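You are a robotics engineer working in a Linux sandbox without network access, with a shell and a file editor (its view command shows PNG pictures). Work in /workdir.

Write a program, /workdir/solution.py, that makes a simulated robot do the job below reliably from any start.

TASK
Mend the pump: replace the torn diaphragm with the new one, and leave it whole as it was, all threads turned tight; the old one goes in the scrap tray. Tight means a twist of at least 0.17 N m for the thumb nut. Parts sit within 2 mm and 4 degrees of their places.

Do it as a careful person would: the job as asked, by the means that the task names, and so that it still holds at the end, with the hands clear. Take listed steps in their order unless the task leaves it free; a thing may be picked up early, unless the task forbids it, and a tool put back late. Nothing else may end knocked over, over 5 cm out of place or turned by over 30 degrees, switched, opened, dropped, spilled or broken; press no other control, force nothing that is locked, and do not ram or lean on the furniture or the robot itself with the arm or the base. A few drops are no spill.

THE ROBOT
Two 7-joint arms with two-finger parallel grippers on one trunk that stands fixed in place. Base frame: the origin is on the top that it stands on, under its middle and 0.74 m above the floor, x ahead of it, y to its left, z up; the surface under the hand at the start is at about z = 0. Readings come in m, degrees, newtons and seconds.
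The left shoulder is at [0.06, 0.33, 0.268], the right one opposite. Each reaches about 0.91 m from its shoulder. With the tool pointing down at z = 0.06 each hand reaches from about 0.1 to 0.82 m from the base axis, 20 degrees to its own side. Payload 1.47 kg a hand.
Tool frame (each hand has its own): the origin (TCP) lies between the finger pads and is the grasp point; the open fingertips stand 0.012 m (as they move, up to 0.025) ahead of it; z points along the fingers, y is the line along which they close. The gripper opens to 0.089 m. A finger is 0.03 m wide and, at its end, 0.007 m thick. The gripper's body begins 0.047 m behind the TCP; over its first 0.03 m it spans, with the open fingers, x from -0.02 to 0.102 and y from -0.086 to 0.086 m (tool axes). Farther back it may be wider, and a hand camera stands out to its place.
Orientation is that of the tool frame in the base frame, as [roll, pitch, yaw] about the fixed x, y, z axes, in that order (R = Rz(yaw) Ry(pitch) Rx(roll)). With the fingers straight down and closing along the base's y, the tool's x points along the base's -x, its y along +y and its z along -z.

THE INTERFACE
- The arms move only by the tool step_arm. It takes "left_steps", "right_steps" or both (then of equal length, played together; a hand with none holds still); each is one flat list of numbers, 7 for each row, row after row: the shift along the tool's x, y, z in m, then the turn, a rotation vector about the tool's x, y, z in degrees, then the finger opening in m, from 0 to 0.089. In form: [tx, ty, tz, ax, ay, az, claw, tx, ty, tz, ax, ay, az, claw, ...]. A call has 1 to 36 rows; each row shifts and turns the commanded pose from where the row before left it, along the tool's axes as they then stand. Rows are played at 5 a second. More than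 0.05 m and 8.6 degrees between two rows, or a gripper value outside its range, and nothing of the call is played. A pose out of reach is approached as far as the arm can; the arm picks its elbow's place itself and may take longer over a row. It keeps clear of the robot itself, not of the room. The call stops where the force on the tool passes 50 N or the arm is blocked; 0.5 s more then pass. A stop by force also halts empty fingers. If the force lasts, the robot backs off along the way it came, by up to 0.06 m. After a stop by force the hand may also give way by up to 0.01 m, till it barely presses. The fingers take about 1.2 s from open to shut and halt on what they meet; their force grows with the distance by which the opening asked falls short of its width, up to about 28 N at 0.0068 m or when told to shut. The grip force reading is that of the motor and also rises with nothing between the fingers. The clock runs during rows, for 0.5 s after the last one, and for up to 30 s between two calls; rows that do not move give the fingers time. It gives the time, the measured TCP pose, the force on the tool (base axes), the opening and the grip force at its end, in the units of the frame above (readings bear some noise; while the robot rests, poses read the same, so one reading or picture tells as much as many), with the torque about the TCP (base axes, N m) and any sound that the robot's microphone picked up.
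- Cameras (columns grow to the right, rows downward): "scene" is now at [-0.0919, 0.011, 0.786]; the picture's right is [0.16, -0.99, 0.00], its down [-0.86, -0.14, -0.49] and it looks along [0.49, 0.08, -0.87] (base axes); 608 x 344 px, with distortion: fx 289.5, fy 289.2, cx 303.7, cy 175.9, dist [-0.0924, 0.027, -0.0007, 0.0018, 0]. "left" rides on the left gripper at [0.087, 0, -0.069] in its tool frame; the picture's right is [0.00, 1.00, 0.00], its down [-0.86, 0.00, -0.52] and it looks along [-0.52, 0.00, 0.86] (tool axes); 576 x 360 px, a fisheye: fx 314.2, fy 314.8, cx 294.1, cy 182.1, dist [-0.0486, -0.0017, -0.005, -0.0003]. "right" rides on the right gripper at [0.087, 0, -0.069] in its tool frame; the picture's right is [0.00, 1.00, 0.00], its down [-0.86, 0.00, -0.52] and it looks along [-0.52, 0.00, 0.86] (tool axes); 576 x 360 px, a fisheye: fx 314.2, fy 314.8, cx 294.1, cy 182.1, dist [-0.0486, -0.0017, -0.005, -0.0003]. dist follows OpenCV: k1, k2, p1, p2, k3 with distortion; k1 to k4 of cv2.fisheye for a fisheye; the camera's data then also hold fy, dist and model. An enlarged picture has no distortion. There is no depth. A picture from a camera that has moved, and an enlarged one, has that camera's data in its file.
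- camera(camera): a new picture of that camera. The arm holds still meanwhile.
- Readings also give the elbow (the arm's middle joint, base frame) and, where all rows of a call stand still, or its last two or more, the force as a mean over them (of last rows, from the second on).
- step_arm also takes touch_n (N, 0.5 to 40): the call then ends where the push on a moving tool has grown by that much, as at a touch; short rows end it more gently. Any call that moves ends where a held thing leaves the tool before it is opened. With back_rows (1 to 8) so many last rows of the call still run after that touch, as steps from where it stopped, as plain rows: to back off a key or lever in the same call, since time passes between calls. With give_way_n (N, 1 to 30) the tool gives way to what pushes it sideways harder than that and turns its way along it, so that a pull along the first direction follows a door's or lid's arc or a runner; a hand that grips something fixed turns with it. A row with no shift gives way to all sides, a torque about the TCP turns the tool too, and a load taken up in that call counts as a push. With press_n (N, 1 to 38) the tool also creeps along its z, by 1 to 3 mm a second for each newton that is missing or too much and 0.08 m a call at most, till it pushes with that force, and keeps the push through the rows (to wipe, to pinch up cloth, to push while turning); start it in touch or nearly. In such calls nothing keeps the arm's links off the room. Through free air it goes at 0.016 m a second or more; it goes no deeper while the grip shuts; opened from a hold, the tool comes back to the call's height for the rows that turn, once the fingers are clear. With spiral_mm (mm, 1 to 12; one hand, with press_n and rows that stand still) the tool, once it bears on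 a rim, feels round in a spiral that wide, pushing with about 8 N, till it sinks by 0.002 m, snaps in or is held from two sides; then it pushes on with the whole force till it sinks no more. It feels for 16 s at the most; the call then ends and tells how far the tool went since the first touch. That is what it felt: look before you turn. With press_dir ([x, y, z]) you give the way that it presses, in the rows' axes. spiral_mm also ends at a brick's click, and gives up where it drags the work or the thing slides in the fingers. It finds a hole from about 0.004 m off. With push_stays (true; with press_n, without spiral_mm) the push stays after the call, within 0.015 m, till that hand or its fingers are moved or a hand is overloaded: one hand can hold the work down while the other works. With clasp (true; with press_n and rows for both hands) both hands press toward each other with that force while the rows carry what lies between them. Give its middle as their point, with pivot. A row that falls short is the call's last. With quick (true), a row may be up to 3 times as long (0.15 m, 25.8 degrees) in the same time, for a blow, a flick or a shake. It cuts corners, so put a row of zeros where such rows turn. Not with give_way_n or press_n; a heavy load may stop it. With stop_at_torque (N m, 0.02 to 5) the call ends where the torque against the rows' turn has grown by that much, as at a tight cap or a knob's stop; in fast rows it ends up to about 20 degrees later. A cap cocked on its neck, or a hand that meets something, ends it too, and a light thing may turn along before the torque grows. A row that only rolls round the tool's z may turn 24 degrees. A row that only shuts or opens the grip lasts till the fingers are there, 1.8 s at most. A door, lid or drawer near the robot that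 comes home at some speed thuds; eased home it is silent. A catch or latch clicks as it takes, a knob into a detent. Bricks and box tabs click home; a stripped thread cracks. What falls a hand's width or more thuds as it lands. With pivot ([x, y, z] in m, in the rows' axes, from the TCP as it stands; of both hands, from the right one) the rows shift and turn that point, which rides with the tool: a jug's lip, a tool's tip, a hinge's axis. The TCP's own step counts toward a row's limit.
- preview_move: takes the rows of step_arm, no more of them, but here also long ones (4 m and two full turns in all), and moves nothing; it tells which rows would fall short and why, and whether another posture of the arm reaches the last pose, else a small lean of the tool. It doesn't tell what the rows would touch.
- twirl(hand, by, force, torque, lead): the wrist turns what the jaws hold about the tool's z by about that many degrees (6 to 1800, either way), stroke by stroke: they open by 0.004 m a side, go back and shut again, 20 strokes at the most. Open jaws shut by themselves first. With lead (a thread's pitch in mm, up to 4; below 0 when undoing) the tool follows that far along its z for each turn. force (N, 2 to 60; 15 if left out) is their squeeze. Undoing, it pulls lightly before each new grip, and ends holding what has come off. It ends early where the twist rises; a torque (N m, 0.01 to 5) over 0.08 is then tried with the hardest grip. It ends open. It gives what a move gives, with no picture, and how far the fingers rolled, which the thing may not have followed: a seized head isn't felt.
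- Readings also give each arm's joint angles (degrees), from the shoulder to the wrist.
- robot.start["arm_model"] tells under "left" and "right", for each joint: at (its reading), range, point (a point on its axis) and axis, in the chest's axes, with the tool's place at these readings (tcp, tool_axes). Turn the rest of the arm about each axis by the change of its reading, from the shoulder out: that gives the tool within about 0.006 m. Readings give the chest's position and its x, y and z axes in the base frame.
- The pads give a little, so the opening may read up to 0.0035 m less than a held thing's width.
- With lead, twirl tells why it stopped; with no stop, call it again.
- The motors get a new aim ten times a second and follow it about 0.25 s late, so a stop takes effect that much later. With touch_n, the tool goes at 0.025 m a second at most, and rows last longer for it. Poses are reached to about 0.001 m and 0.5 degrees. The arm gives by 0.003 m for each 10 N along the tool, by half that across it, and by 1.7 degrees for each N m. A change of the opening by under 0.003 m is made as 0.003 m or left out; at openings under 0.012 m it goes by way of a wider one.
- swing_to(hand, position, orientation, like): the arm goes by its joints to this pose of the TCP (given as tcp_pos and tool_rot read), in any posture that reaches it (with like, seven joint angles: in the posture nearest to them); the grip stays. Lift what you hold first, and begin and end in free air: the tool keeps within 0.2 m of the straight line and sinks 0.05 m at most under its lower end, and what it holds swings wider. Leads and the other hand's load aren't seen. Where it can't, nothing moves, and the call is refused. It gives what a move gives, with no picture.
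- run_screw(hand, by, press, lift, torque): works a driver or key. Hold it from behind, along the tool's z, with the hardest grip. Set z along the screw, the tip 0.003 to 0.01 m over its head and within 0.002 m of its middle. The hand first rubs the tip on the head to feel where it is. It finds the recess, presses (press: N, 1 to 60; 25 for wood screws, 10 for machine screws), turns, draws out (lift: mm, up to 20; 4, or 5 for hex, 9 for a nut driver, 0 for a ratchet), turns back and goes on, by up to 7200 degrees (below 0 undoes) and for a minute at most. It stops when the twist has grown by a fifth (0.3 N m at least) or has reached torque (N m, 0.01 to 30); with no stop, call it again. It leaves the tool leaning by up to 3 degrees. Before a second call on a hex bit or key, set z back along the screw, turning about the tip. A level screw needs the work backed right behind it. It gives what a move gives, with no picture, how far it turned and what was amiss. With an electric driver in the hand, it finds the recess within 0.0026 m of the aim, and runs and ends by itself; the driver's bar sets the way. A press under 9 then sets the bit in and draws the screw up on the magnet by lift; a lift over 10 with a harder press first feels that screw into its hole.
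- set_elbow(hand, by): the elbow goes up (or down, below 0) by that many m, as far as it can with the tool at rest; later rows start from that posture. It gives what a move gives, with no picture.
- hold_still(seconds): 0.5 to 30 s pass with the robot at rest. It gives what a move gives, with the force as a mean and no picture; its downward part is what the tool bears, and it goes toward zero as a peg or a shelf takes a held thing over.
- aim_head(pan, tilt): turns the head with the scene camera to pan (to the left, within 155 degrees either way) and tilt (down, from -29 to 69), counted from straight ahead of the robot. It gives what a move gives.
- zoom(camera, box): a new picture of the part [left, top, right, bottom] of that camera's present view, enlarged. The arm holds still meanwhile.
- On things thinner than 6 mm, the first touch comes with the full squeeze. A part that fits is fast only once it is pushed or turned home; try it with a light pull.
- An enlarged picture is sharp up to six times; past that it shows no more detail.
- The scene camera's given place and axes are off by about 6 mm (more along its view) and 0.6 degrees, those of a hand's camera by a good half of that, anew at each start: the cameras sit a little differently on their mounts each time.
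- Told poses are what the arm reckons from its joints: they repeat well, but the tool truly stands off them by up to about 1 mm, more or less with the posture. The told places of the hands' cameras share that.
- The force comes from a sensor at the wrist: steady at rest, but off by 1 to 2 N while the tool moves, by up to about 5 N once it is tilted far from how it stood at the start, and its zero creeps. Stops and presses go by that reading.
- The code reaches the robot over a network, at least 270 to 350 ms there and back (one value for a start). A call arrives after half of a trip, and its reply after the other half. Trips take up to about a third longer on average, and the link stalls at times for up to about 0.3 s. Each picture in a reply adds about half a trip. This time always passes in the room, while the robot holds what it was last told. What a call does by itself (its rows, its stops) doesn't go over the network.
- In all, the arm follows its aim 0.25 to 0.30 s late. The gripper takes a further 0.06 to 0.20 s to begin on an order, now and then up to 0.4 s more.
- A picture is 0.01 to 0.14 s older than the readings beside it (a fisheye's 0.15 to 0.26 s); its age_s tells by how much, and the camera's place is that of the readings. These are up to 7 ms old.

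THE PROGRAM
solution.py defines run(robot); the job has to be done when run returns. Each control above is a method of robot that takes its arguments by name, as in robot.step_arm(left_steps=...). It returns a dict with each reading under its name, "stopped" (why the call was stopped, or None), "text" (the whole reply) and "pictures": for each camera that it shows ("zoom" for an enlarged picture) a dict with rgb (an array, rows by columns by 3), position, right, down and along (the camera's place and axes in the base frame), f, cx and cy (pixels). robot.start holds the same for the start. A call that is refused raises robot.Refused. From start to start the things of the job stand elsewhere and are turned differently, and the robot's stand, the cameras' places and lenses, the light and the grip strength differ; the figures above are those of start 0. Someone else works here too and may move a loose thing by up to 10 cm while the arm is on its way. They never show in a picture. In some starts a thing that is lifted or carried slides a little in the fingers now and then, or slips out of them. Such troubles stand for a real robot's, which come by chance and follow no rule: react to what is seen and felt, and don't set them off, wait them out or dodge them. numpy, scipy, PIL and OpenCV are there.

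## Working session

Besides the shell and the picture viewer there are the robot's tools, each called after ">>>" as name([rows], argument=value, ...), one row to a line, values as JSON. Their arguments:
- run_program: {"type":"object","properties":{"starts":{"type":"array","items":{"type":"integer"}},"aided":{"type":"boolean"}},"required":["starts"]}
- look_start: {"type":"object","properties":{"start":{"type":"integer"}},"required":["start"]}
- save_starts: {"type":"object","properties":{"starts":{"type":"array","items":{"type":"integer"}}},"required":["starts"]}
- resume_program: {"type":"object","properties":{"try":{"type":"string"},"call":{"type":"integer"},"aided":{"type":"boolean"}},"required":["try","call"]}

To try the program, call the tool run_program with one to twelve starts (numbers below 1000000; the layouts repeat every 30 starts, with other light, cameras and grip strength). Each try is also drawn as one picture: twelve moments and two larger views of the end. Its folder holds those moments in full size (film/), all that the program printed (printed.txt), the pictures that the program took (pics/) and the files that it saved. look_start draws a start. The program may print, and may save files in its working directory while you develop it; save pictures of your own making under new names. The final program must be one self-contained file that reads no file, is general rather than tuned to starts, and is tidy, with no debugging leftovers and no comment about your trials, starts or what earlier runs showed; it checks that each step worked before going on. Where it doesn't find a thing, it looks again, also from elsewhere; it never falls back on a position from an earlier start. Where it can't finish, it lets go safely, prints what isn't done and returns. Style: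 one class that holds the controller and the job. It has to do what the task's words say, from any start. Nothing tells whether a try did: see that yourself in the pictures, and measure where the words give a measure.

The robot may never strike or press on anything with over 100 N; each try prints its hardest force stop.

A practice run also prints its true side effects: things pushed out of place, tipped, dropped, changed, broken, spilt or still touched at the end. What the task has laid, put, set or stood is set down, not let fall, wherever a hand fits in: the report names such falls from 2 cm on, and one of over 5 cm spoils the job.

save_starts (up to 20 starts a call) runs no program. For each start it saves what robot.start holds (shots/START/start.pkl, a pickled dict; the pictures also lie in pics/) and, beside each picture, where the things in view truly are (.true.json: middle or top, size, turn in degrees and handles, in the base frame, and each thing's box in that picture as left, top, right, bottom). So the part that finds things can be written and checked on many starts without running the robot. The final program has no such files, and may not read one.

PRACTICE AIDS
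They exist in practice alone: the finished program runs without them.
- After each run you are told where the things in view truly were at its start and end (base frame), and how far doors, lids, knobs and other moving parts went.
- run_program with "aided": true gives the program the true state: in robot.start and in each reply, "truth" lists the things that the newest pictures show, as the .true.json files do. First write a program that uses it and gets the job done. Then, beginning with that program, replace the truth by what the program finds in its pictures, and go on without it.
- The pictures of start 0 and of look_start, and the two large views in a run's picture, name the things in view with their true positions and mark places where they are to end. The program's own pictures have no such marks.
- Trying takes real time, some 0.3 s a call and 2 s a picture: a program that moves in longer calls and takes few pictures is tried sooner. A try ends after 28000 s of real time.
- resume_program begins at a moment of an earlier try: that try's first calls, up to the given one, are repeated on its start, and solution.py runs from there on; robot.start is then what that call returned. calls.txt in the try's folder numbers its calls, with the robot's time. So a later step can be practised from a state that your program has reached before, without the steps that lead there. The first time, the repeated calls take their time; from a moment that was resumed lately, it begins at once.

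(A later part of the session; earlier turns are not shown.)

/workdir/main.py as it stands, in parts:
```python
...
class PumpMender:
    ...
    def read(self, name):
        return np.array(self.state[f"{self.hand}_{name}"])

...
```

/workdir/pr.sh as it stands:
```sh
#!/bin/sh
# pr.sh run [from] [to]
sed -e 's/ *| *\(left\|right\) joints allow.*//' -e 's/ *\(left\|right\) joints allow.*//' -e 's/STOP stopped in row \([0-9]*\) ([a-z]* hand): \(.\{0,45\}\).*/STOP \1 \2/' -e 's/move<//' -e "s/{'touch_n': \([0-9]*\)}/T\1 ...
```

```bash
cd /workdir && cp main_v8.py solution.py; W=125 ./pr.sh 050_start208 33 400
```

```text
 34   84.2 r jaws<HOOK (298.6 -60.0 117.3 y-165.8 t0.1) F[0.0, 0.0, 0.2] Tz-0.02 g40.5/0 w144   
 35   87.6 r roll<straddle<unscrew (298.9 -59.8 118.4 y-99.8 t0.1) F[-0.1, -0.1, 0.1] Tz-0.02 g40.5/0 w-144   
 36   88.6 r reach_down<straddle<unscrew (298.0 -58.8 118.3 y-99.5 t0.2) F[-0.1, -0.1, 0.0] Tz-0.01 g40.5/0 w-144   
 37   89.6 r reach_down<straddle<unscrew (298.4 -59.3 116.6 y-100.1 t0.4) F[-0.1, 0.3, 0.6] Tz-0.01 g40.5/0 w-144 T5  
 38   91.3 r jaws<grasp<unscrew (298.0 -59.5 116.5 y-100.0 t0.4) F[-0.3, 0.2, 0.2] Tz0.12 g24.8/28 w-144   
 39   94.8 r roll<stroke<unscrew (298.4 -59.0 117.0 y-160.4 t0.6) F[2.0, -0.2, 0.0] Tz-0.26 g24.8/28 w149   
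 40   96.2 r jaws<swing_back<work_loose (298.4 -59.1 116.9 y-160.3 t0.5) F[0.0, 0.0, 0.0] Tz-0.02 g33.7/0 w149   
 41   99.7 r roll<swing_back<work_loose (297.6 -59.8 117.1 y-99.1 t0.4) F[-0.1, -0.1, 0.2] Tz-0.02 g33.7/0 w-143   
 42  101.3 r jaws<grasp<work_loose (297.8 -60.0 117.0 y-98.9 t0.4) F[0.8, -0.6, 0.4] Tz-0.09 g24.8/28 w-143   
 43  104.4 r roll<work_loose<unscrew (298.0 -60.1 117.0 y-89.0 t0.4) F[0.6, 0.3, 0.1] Tz-0.02 g24.0/28 w-133   
 44  107.4 r roll<work_loose<unscrew (298.2 -60.0 117.1 y-79.6 t0.3) F[0.7, 1.1, 0.0] Tz-0.43 g23.6/28 w-124   
 45  110.4 r roll<work_loose<unscrew (298.2 -59.8 117.0 y-69.3 t0.3) F[-0.3, -0.7, 0.7] Tz-0.31 g24.5/28 w-114   
 46  113.5 r roll<work_loose<unscrew (298.3 -59.8 117.0 y-59.2 t0.3) F[-1.1, -1.2, 1.7] Tz-0.20 g24.8/28 w-104   
 47  116.5 r roll<work_loose<unscrew (298.3 -59.6 117.0 y-49.0 t0.3) F[0.7, 0.3, 0.2] Tz-0.14 g24.8/28 w-94   
 48  119.5 r roll<work_loose<unscrew (298.5 -59.6 117.0 y-38.8 t0.2) F[0.3, 0.2, 0.4] Tz0.01 g23.6/28 w-84   
 49  122.6 r roll<work_loose<unscrew (298.5 -59.5 117.1 y-29.6 t0.3) F[0.5, 0.2, 0.0] Tz-0.41 g23.6/28 w-75   
 50  125.7 r roll<work_loose<unscrew (298.5 -59.5 117.1 y-19.3 t0.3) F[0.6, 0.6, 0.1] Tz-0.32 g24.5/27 w-65   
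 51  128.7 r roll<work_loose<unscrew (298.5 -59.4 117.0 y-9.2 t0.4) F[0.4, 0.6, 0.2] Tz-0.17 g24.8/28 w-55   
 52  131.7 r roll<work_loose<unscrew (298.4 -59.3 117.0 y0.9 t0.4) F[0.0, -0.2, 0.5] Tz-0.13 g24.8/28 w-45   
 53  134.8 r roll<work_loose<unscrew (298.0 -59.3 117.0 y11.2 t0.3) F[0.0, -0.2, 0.5] Tz0.07 g23.6/28 w-35   
 54  137.8 r roll<work_loose<unscrew (298.5 -59.3 116.9 y20.5 t0.6) F[0.1, 0.1, 0.1] Tz-0.47 g23.6/28 w-26   
 55  140.9 r roll<work_loose<unscrew (298.3 -59.2 116.9 y30.9 t0.4) F[-0.3, 0.2, 0.4] Tz-0.23 g24.8/28 w-16   
 56  143.9 r roll<work_loose<unscrew (298.3 -59.2 116.8 y40.8 t0.5) F[0.1, 0.3, 0.2] Tz-0.23 g24.8/28 w-6   
 57  147.0 r roll<work_loose<unscrew (298.1 -59.4 116.8 y50.9 t0.5) F[0.2, -0.3, 0.1] Tz-0.10 g24.5/27 w4   
 58  150.0 r roll<work_loose<unscrew (298.1 -59.6 116.8 y60.8 t0.2) F[0.6, 0.5, 0.0] Tz-0.08 g23.1/28 w14   
 59  153.0 r roll<work_loose<unscrew (298.2 -59.4 116.8 y70.4 t0.3) F[-0.9, -0.3, 0.3] Tz-0.31 g24.0/28 w23   
 60  156.1 r roll<work_loose<unscrew (298.2 -59.5 116.8 y80.7 t0.3) F[-0.1, 0.1, 0.2] Tz-0.24 g24.8/27 w33   
 61  159.1 r roll<work_loose<unscrew (298.2 -59.9 116.8 y90.9 t0.3) F[1.0, 0.7, 0.2] Tz-0.19 g24.8/27 w43   
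 62  162.2 r roll<work_loose<unscrew (298.3 -59.8 116.8 y100.9 t0.4) F[0.1, -0.2, 0.1] Tz-0.08 g24.5/28 w53   
 63  165.2 r roll<work_loose<unscrew (298.3 -59.8 116.8 y111.0 t0.5) F[0.5, 0.5, 0.1] Tz-0.11 g23.1/28 w63   
 64  168.2 r roll<work_loose<unscrew (298.6 -60.0 116.6 y120.5 t0.3) F[3.6, -1.1, 0.2] Tz-0.31 g24.0/28 w72   
 65  171.3 r roll<work_loose<unscrew (298.4 -59.5 116.6 y130.5 t0.1) F[0.7, 0.5, 0.1] Tz-0.25 g24.8/28 w81   
 66  174.3 r roll<work_loose<unscrew (298.5 -59.5 116.6 y140.7 t0.1) F[0.4, 0.7, 0.2] Tz-0.14 g24.8/28 w91   
 67  177.4 r roll<work_loose<unscrew (298.7 -59.5 116.6 y151.0 t0.1) F[0.2, 0.2, 0.1] Tz-0.06 g24.5/27 w101   
 68  180.4 r roll<work_loose<unscrew (297.9 -59.0 116.7 y160.7 t0.1) F[0.4, 0.3, 0.1] Tz-0.27 g23.1/28 w110   
 69  183.4 r roll<work_loose<unscrew (298.3 -59.1 116.7 y170.4 t0.2) F[0.0, 0.0, 0.4] Tz-0.31 g24.0/27 w120   
 70  186.5 r roll<work_loose<unscrew (298.1 -59.0 116.7 y-179.4 t0.2) F[-0.2, 0.0, 0.1] Tz-0.19 g24.8/28 w130   
 71  189.5 r roll<work_loose<unscrew (298.3 -58.9 116.7 y-169.1 t0.4) F[0.0, -0.2, 0.5] Tz-0.14 g24.8/28 w140   
 72  192.6 r roll<work_loose<unscrew (297.7 -59.0 116.7 y-158.9 t0.3) F[-0.1, -0.4, 0.4] Tz-0.03 g24.5/28 w150   
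 73  194.0 r jaws<swing_back<work_loose (297.7 -59.0 116.6 y-158.9 t0.3) F[0.0, 0.0, 0.1] Tz-0.02 g34.0/0 w150   
 74  197.4 r roll<swing_back<work_loose (297.6 -59.2 116.8 y-99.2 t0.5) F[-0.2, -0.2, 0.1] Tz-0.02 g34.0/0 w-143   
 75  199.1 r jaws<grasp<work_loose (297.7 -59.1 116.9 y-99.0 t0.4) F[-0.2, -0.1, 0.2] Tz-0.08 g24.0/28 w-143   
 76  202.1 r roll<work_loose<unscrew (298.1 -59.8 116.8 y-89.4 t0.5) F[0.3, -0.4, 0.1] Tz-0.30 g24.8/28 w-133   
 77  205.2 r roll<work_loose<unscrew (298.3 -59.9 116.8 y-79.1 t0.2) F[-0.5, -0.4, 0.5] Tz-0.18 g24.8/28 w-123   
 78  208.2 r roll<work_loose<unscrew (298.2 -59.6 116.8 y-68.9 t0.2) F[0.3, -0.4, 0.5] Tz-0.08 g24.5/28 w-114   
 79  211.2 r roll<work_loose<unscrew (298.6 -60.0 116.8 y-59.3 t0.1) F[-0.3, -0.8, 0.8] Tz-0.13 g23.1/28 w-104   
 80  214.3 r roll<work_loose<unscrew (298.6 -59.8 116.8 y-49.5 t0.4) F[1.0, 0.3, 0.2] Tz-0.35 g24.0/28 w-94   
 81  217.3 r roll<work_loose<unscrew (298.5 -59.7 116.8 y-39.5 t0.4) F[3.5, 0.7, 0.0] Tz-0.22 g24.8/27 w-84   
 82  220.3 r roll<work_loose<unscrew (298.4 -59.4 116.8 y-29.2 t0.4) F[0.3, -0.1, 0.1] Tz-0.22 g24.8/28 w-75   
 83  223.4 r roll<work_loose<unscrew (298.5 -59.4 116.8 y-19.1 t0.3) F[0.9, 0.6, 0.1] Tz-0.07 g24.5/28 w-65   
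 84  226.5 r roll<work_loose<unscrew (298.0 -59.1 116.8 y-9.3 t0.3) F[0.4, -0.4, 0.4] Tz-0.14 g23.1/28 w-55   
 85  229.5 r roll<work_loose<unscrew (298.2 -59.1 116.8 y0.5 t0.3) F[0.2, -0.1, 0.5] Tz-0.36 g24.0/28 w-46   
 86  232.6 r roll<work_loose<unscrew (298.1 -59.1 116.8 y10.6 t0.2) F[0.0, -0.2, 0.3] Tz-0.17 g24.8/28 w-36   
 87  235.6 r roll<work_loose<unscrew (298.3 -59.0 116.8 y20.9 t0.5) F[0.1, -0.1, 0.2] Tz-0.14 g24.8/28 w-26   
 88  238.7 r roll<work_loose<unscrew (298.1 -59.1 116.8 y31.1 t0.6) F[0.2, -0.3, 0.4] Tz-0.06 g24.5/28 w-16   
 89  241.7 r roll<work_loose<unscrew (298.1 -59.1 116.8 y40.7 t0.4) F[-0.1, 0.3, 0.9] Tz-0.18 g23.1/28 w-6   
 90  244.7 r roll<work_loose<unscrew (298.0 -59.1 116.8 y50.6 t0.5) F[-0.2, 0.1, 0.6] Tz-0.25 g24.0/28 w4   
 91  247.8 r roll<work_loose<unscrew (298.0 -59.2 116.8 y60.7 t0.1) F[-0.1, -0.3, 0.4] Tz-0.21 g24.8/28 w13   
 92  250.8 r roll<work_loose<unscrew (297.8 -59.4 116.8 y70.9 t0.4) F[0.3, -0.1, 0.2] Tz-0.20 g24.8/28 w23   
 93  253.8 r roll<work_loose<unscrew (297.9 -59.6 116.8 y81.1 t0.4) F[-0.1, -0.3, 0.6] Tz0.00 g24.5/28 w34   
 94  256.9 r roll<work_loose<unscrew (298.1 -59.8 116.6 y90.6 t0.4) F[0.2, -0.2, 0.4] Tz-0.27 g23.1/28 w43   
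 95  259.9 r roll<work_loose<unscrew (298.2 -60.0 116.6 y100.7 t0.3) F[1.0, -3.2, 0.3] Tz-0.37 g23.6/28 w53   
 96  263.0 r roll<work_loose<unscrew (298.4 -59.9 116.6 y110.8 t0.1) F[-1.6, -1.6, 1.8] Tz-0.24 g23.6/28 w62   
 97  266.0 r roll<work_loose<unscrew (298.6 -59.9 116.6 y121.1 t0.1) F[0.8, 0.2, 0.2] Tz-0.09 g23.6/28 w73   
 98  269.0 r roll<work_loose<unscrew (298.6 -59.8 116.6 y131.0 t0.3) F[3.8, 1.0, 0.2] Tz-0.06 g23.6/28 w82   
 99  272.1 r roll<work_loose<unscrew (298.6 -59.7 116.6 y140.9 t0.4) F[3.9, -0.2, 0.1] Tz-0.04 g23.1/28 w91   
100  275.2 r roll<work_loose<unscrew (298.7 -59.7 116.7 y151.0 t0.6) F[2.6, -0.7, 0.3] Tz-0.04 g23.1/28 w101   
101  278.2 r roll<work_loose<unscrew (298.7 -59.6 116.8 y160.9 t0.7) F[3.7, -1.1, 0.3] Tz-0.04 g23.1/28 w111   
102  279.6 r jaws<swing_back<unscrew (297.6 -59.4 116.7 y161.4 t0.7) F[0.1, -0.2, 0.3] Tz0.00 g34.3/0 w111   
103  282.9 r roll<swing_back<unscrew (298.4 -59.8 117.0 y-100.0 t0.3) F[0.2, -0.2, 0.4] Tz-0.01 g34.3/0 w-144   
104  284.3 r jaws<grasp<unscrew (298.0 -59.7 117.0 y-99.8 t0.3) F[-1.2, 0.2, 0.6] Tz-0.02 g24.5/28 w-144   
105  287.8 r roll<stroke<unscrew (297.7 -59.4 117.9 y-159.7 t0.4) F[0.2, 0.3, 1.1] Tz-0.04 g24.5/28 w149   
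106  289.2 r jaws<swing_back<unscrew (297.7 -59.5 117.8 y-159.7 t0.4) F[0.3, -0.1, 0.1] Tz-0.01 g34.3/0 w149   
107  292.6 r roll<swing_back<unscrew (298.0 -59.3 117.8 y-99.4 t0.2) F[0.2, 0.0, 0.1] Tz-0.02 g34.3/0 w-144   
108  294.3 r jaws<grasp<unscrew (298.0 -59.4 117.8 y-99.2 t0.2) F[0.6, -0.1, 0.2] Tz-0.02 g24.8/28 w-143   
109  297.7 r roll<stroke<unscrew (297.9 -59.5 118.7 y-159.2 t0.4) F[0.2, 0.1, 0.5] Tz0.01 g24.8/28 w150   
110  299.1 r jaws<swing_back<unscrew (297.9 -59.5 118.6 y-159.3 t0.4) F[0.1, -0.1, 0.1] Tz-0.01 g34.0/0 w150   
111  302.6 r roll<swing_back<unscrew (298.3 -59.5 118.7 y-99.2 t0.4) F[0.1, 0.2, 0.0] Tz-0.01 g34.0/0 w-143   
112  304.2 r jaws<grasp<unscrew (298.0 -59.5 118.3 y-99.0 t0.2) F[0.4, -0.3, 0.1] Tz0.00 g23.1/28 w-143   
113  307.6 r roll<stroke<unscrew (297.9 -59.5 119.2 y-158.7 t0.4) F[0.4, -0.4, 0.2] Tz0.00 g23.1/28 w150   
114  309.1 r jaws<swing_back<unscrew (297.9 -59.5 119.1 y-158.8 t0.3) F[0.3, -0.2, 0.2] Tz-0.01 g34.3/0 w150   
115  312.5 r roll<swing_back<unscrew (298.4 -59.6 119.6 y-99.2 t0.4) F[-0.1, -0.1, 0.0] Tz-0.01 g34.3/0 w-143   
116  314.1 r jaws<grasp<unscrew (297.9 -59.5 119.5 y-99.2 t0.3) F[0.1, 0.1, 0.3] Tz-0.01 g24.8/28 w-143   
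117  317.6 r roll<stroke<unscrew (298.0 -59.6 120.2 y-158.8 t0.4) F[0.6, -0.1, 0.4] Tz0.00 g24.8/28 w150   
118  319.0 r jaws<swing_back<unscrew (297.9 -59.6 120.1 y-158.9 t0.4) F[0.2, -0.1, 0.3] Tz0.00 g33.7/0 w150   
119  322.5 r roll<swing_back<unscrew (297.8 -60.1 120.1 y-99.2 t0.3) F[0.4, -0.1, 0.2] Tz0.00 g33.7/0 w-143   
120  323.9 r jaws<grasp<unscrew (298.0 -60.0 120.2 y-99.1 t0.3) F[0.6, -0.1, 0.4] Tz-0.01 g24.8/28 w-143   
121  327.4 r roll<stroke<unscrew (297.7 -59.1 121.1 y-158.6 t0.2) F[-2.3, 0.5, 1.3] Tz-0.01 g24.8/28 w150   
122  328.8 r jaws<swing_back<unscrew (297.6 -59.2 121.0 y-159.1 t0.5) F[0.2, 0.1, 0.2] Tz-0.01 g33.7/0 w149   
123  332.2 r roll<swing_back<unscrew (297.9 -59.1 120.8 y-98.4 t0.4) F[0.6, 0.0, 0.0] Tz0.01 g33.7/0 w-142   
124  333.9 r jaws<grasp<unscrew (298.1 -59.4 121.0 y-98.2 t0.4) F[0.2, -0.2, 0.2] Tz-0.01 g23.1/28 w-142   
125  337.4 r roll<stroke<unscrew (297.8 -59.3 121.9 y-158.3 t0.4) F[-0.2, 0.2, 0.9] Tz-0.02 g23.1/28 w150   
126  339.0 r lift<holds_fast<unscrew (297.8 -59.4 121.9 y-158.4 t0.5) F[3.4, 4.2, -9.3] Tz0.02 g23.1/28 w150   
127  340.5 r lift<holds_fast<unscrew (297.8 -59.3 121.9 y-158.4 t0.4) F[0.0, -0.1, 0.1] Tz0.01 g23.1/28 w150   
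128  341.7 r jaws<swing_back<unscrew (297.8 -59.3 121.9 y-158.4 t0.4) F[0.1, 0.0, 0.2] Tz0.00 g34.3/0 w150   
129  345.2 r roll<swing_back<unscrew (297.8 -59.6 122.3 y-98.7 t0.3) F[0.1, -0.2, 0.4] Tz0.00 g34.3/0 w-142   
130  346.6 r jaws<grasp<unscrew (298.1 -59.4 122.0 y-98.5 t0.3) F[0.4, 0.1, 0.4] Tz-0.01 g24.8/28 w-142   
131  350.1 r roll<stroke<unscrew (297.7 -59.2 122.8 y-158.4 t0.2) F[-0.8, -0.3, 3.0] Tz-0.02 g24.8/28 w151   
132  351.5 r lift<holds_fast<unscrew (297.7 -59.3 122.8 y-158.5 t0.3) F[2.7, 3.4, -6.8] Tz0.02 g24.8/28 w150   
133  353.0 r lift<holds_fast<unscrew (297.7 -59.2 122.8 y-158.6 t0.3) F[0.3, 0.0, 0.1] Tz0.03 g24.8/28 w150   
134  354.4 r jaws<swing_back<unscrew (297.7 -59.3 121.8 y-158.6 t0.4) F[0.2, 0.0, 0.1] Tz0.00 g33.7/0 w150   
135  357.9 r roll<swing_back<unscrew (297.7 -59.4 122.4 y-98.9 t0.2) F[0.0, -0.1, 0.3] Tz0.00 g33.7/0 w-142   
136  359.4 r jaws<grasp<unscrew (298.0 -59.6 122.6 y-98.8 t0.3) F[1.9, -0.4, 0.3] Tz-0.01 g24.8/27 w-142   
137  362.8 r roll<stroke<unscrew (297.8 -59.8 122.7 y-158.6 t0.4) F[-0.3, 0.5, 0.5] Tz0.00 g24.8/28 w150   
138  364.3 r lift<holds_fast<unscrew (297.7 -60.0 126.3 y-158.7 t0.3) F[0.3, -0.2, -0.4] Tz0.00 g24.8/28 w150   
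      hold in_hand (0.1 -0.1 28.9 y-158.7 t179.7) c=1.00 [0.0s]
139  366.1 r lift<draw_off<unscrew (297.9 -59.5 150.3 y-158.7 t0.4) F[0.3, 0.0, -0.3] Tz-0.01 g24.8/28 w150 T10  
      free_place (298.1 77.9 0.0 y-111.3 t0.0) [1.4s]
141  371.4 r travel<carry_over<put_on_bench (298.6 78.5 150.0 y89.9 t0.5) F[0.2, 0.0, -0.1] Tz0.00 g24.8/28 w30   
142  372.9 r travel<carry_over<put_on_bench (298.5 77.5 68.4 y90.0 t0.5) F[0.4, 0.0, -0.2] Tz0.00 g24.8/28 w30   
143  375.5 r lower_onto<set_down<put_on_bench (297.8 77.7 35.0 y90.0 t0.3) F[0.3, 0.1, -0.1] Tz0.00 g24.8/28 w30 T4  
144  378.4 r lower_onto<set_down<put_on_bench (298.3 77.9 28.6 y90.0 t0.4) F[0.0, -0.3, 0.8] Tz0.01 g24.8/28 w31 T4 STOP 10 t
      lower_onto -0.3 mm [0.0s]
145  379.8 r jaws<let_go<set_down (298.4 78.0 28.5 y90.0 t0.4) F[0.2, 0.0, 0.4] Tz0.00 g39.6/0 w31   
=== step 2
    checkpoint 145 step 2
146  381.7 r travel<straddle<unscrew (296.9 76.6 149.7 y90.0 t0.2) F[0.3, 0.1, 0.0] Tz0.00 g39.6/0 w30   
147  383.1 r travel<straddle<unscrew (298.0 -0.0 150.3 y90.0 t0.1) F[0.2, 0.2, 0.0] Tz0.00 g39.6/0 w36   
148  385.6 r roll<straddle<unscrew (298.3 -0.3 150.2 y-95.8 t0.2) F[0.3, 0.0, 0.4] Tz0.00 g39.6/0 w-149   
149  386.6 r reach_down<straddle<unscrew (298.1 -0.2 150.1 y-95.5 t0.1) F[0.3, 0.0, 0.3] Tz0.00 g39.6/0 w-149   
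150  389.3 r reach_down<straddle<unscrew (298.7 -1.3 117.5 y-96.0 t0.5) F[0.4, 0.0, 0.4] Tz0.01 g39.6/0 w-149 T5  
151  390.9 r jaws<grasp<unscrew (298.3 -1.2 117.7 y-96.0 t0.6) F[-1.7, 0.4, 0.7] Tz0.06 g24.5/28 w-149   
152  394.4 r roll<stroke<unscrew (298.2 -1.2 118.2 y-155.7 t0.4) F[0.0, 3.4, 0.5] Tz-0.02 g24.5/28 w151   
153  395.9 r jaws<swing_back<unscrew (298.2 -1.8 117.6 y-156.0 t0.3) F[0.4, -0.1, 0.3] Tz0.01 g34.3/0 w151   
154  399.3 r roll<swing_back<unscrew (298.5 -2.1 118.1 y-96.9 t0.3) F[0.2, -0.1, 0.4] Tz0.00 g34.3/0 w-150   
155  400.7 r jaws<grasp<unscrew (298.2 -2.0 118.0 y-96.7 t0.4) F[-0.9, 0.1, 0.7] Tz0.00 g24.8/28 w-149   
156  404.2 r roll<stroke<unscrew (297.7 -1.5 119.0 y-156.4 t0.4) F[-2.4, 0.3, 1.4] Tz-0.02 g24.8/28 w151   
157  405.4 r jaws<swing_back<unscrew (298.6 -1.5 118.8 y-156.8 t0.4) F[0.3, -0.1, 0.2] Tz0.00 g34.0/0 w150   
158  408.9 r roll<swing_back<unscrew (298.2 -1.7 118.6 y-97.5 t0.5) F[0.3, 0.0, 0.2] Tz0.00 g34.0/0 w-150   
159  410.6 r jaws<grasp<unscrew (298.2 -1.5 118.6 y-97.2 t0.5) F[0.3, 0.0, 0.4] Tz0.01 g24.0/28 w-149   
160  414.1 r roll<stroke<unscrew (298.2 -1.2 119.5 y-156.8 t0.3) F[0.4, 3.3, 0.2] Tz-0.02 g23.1/28 w150   
161  415.5 r jaws<swing_back<unscrew (298.0 -2.3 119.3 y-157.3 t0.3) F[0.3, 0.0, 0.2] Tz0.00 g34.3/0 w150   
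162  419.1 r roll<swing_back<unscrew (298.1 -1.9 119.3 y-97.4 t0.0) F[0.3, -0.1, 0.1] Tz0.00 g34.3/0 w-150   
163  420.8 r jaws<grasp<unscrew (298.1 -1.8 120.0 y-97.4 t0.0) F[-0.2, 0.1, 0.7] Tz-0.01 g24.8/28 w-150   
164  424.2 r roll<stroke<unscrew (297.8 -1.4 120.8 y-157.1 t0.1) F[-1.4, 2.9, 0.6] Tz-0.01 g24.8/27 w150   
165  425.7 r jaws<swing_back<unscrew (298.3 -1.9 120.4 y-157.3 t0.2) F[0.2, 0.0, 0.4] Tz0.00 g33.7/0 w150   
166  429.1 r roll<swing_back<unscrew (298.2 -1.8 120.3 y-97.4 t0.2) F[0.1, -0.3, 0.1] Tz0.00 g33.7/0 w-150   
167  430.8 r jaws<grasp<unscrew (298.0 -1.9 120.5 y-97.2 t0.2) F[-0.1, -0.1, 0.3] Tz0.00 g24.8/28 w-149   
168  434.2 r roll<stroke<unscrew (297.7 -1.4 121.2 y-156.9 t0.4) F[-2.6, 0.2, 1.6] Tz-0.02 g24.8/28 w151   
169  435.6 r jaws<swing_back<unscrew (298.7 -1.4 121.3 y-157.4 t0.4) F[0.3, -0.1, 0.3] Tz0.00 g33.7/0 w150   
170  439.2 r roll<swing_back<unscrew (298.5 -2.4 121.2 y-97.9 t0.3) F[0.3, 0.2, 0.3] Tz0.01 g33.7/0 w-149   
171  440.6 r jaws<grasp<unscrew (298.0 -2.2 120.9 y-97.4 t0.3) F[0.1, -2.5, 1.0] Tz0.02 g23.1/28 w-149   
172  444.0 r roll<stroke<unscrew (297.7 -1.5 122.0 y-157.3 t0.4) F[-2.6, 0.0, 0.8] Tz-0.02 g23.1/28 w150   
173  445.3 r jaws<swing_back<unscrew (298.3 -1.5 121.7 y-157.3 t0.1) F[0.2, -0.1, 0.3] Tz-0.01 g34.3/0 w150   
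174  448.7 r roll<swing_back<unscrew (297.8 -1.8 122.1 y-97.2 t0.4) F[0.3, -0.1, 0.3] Tz0.00 g34.3/0 w-149   
175  450.4 r jaws<grasp<unscrew (298.2 -1.9 122.2 y-97.1 t0.5) F[0.2, 0.0, 0.7] Tz-0.01 g24.8/28 w-148   
176  453.8 r roll<stroke<unscrew (297.8 -1.1 122.8 y-157.0 t0.4) F[-2.3, 0.0, 1.8] Tz-0.01 g24.8/28 w150   
177  455.2 r lift<holds_fast<unscrew (297.8 -1.2 122.9 y-157.2 t0.4) F[0.2, 3.9, -7.9] Tz0.02 g24.8/28 w151   
178  456.7 r lift<holds_fast<unscrew (297.8 -1.1 122.8 y-157.2 t0.4) F[-2.9, -0.1, 1.2] Tz0.00 g24.8/28 w150   
179  457.9 r jaws<swing_back<unscrew (298.3 -1.4 123.0 y-157.2 t0.4) F[0.2, 0.0, 0.2] Tz0.01 g33.7/0 w151   
180  461.3 r roll<swing_back<unscrew (298.2 -1.5 122.7 y-98.1 t0.4) F[0.1, -0.2, 0.2] Tz0.00 g33.7/0 w-149   
181  463.0 r jaws<grasp<unscrew (298.2 -2.1 122.9 y-97.9 t0.4) F[-0.1, -0.1, 0.3] Tz-0.01 g24.8/28 w-149   
182  466.4 r roll<stroke<unscrew (297.9 -1.7 123.1 y-157.5 t0.5) F[-3.3, 0.2, 2.0] Tz0.00 g24.8/28 w150   
183  467.9 r lift<holds_fast<unscrew (298.7 -2.0 127.8 y-157.8 t0.3) F[0.3, -0.1, -0.3] Tz0.00 g24.8/28 w150   
      hold in_hand (-0.1 -0.2 28.9 y-157.8 t179.7) c=1.00 [0.0s]
184  469.8 r lift<draw_off<unscrew (298.4 -1.7 149.4 y-157.8 t0.3) F[0.2, -0.1, -0.2] Tz-0.01 g24.8/28 w151 T10  
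      free_place (202.1 65.9 0.0 y-112.2 t0.0) [1.3s]
186  475.2 r travel<carry_over<put_on_bench (202.0 65.6 149.3 y89.9 t0.3) F[0.3, -0.2, 0.0] Tz0.00 g24.8/28 w22   
187  476.6 r travel<carry_over<put_on_bench (201.4 66.1 69.4 y90.1 t0.4) F[0.1, -0.2, 0.0] Tz0.00 g24.8/28 w13   
188  479.2 r lower_onto<set_down<put_on_bench (202.3 65.9 34.7 y90.1 t0.3) F[0.3, 0.0, 0.1] Tz0.00 g24.8/28 w8 T4  
189  481.9 r lower_onto<set_down<put_on_bench (202.5 66.1 29.0 y90.0 t0.4) F[0.0, -0.4, 1.0] Tz-0.01 g24.8/28 w7 T4 STOP 9 th
      lower_onto 0.1 mm [0.0s]
190  483.4 r jaws<let_go<set_down (202.6 66.2 29.0 y90.0 t0.3) F[0.2, -0.1, 0.4] Tz0.00 g39.6/0 w7   
### The pump is mended.
191  485.9 r travel<rest (202.9 65.5 250.7 y90.0 t0.4) F[0.4, 0.0, 0.3] Tz-0.01 g39.6/0 w26   
192  490.5 r travel<rest (329.7 -420.3 349.9 y109.6 t0.4) F[0.4, 0.1, 0.2] Tz-0.01 g39.6/0 w106   
```

```bash
cd /workdir && cp main.py solution.py && cp main.py main_v9.py && awk 'length>120' solution.py; python -m pyflakes solution.py 2>&1 | head; python -c "import ast;ast.parse(open('solution.py').read())"; diff main_v8.py solution.py
```

```text
python3.13: No module named pyflakes
32a33
> TWIST_FREE = 0.1                        # a nut that runs along its thread takes less
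1372c1373
<         before, force = self.tool(), self.read("wrist_force")[2]
---
>         force = self.read("wrist_force")[2]
1376c1377
<         self.move(before)
---
>         self.lift(-4 * MM, 1.5 * MM)
1389a1391,1403
>     def work_loose(self, nut):
>         """Turns a stiff nut slowly, for as long as the fingers slip on it. Returns whether it runs freely."""
>         for _ in range(TRIES):
>             self.swing_back(nut, -STROKE / 2)
>             zero, twists = self.read("wrist_torque")[2], []
>             gripped = self.grasp(nut.handles[0])
>             while gripped and len(twists) < STROKE / 10:
>                 self.roll(-10, pace=1)
>                 twists.append(zero - self.read("wrist_torque")[2])
>                 if len(twists) > 4 and max(twists[-5:]) < TWIST_FREE:
>                     return True
>         return False
> 
1395a1410
>             zero = self.read("wrist_torque")[2]
1398a1414,1415
>             if zero - self.read("wrist_torque")[2] > TWIST_FREE and not self.work_loose(nut):
>                 return False
```

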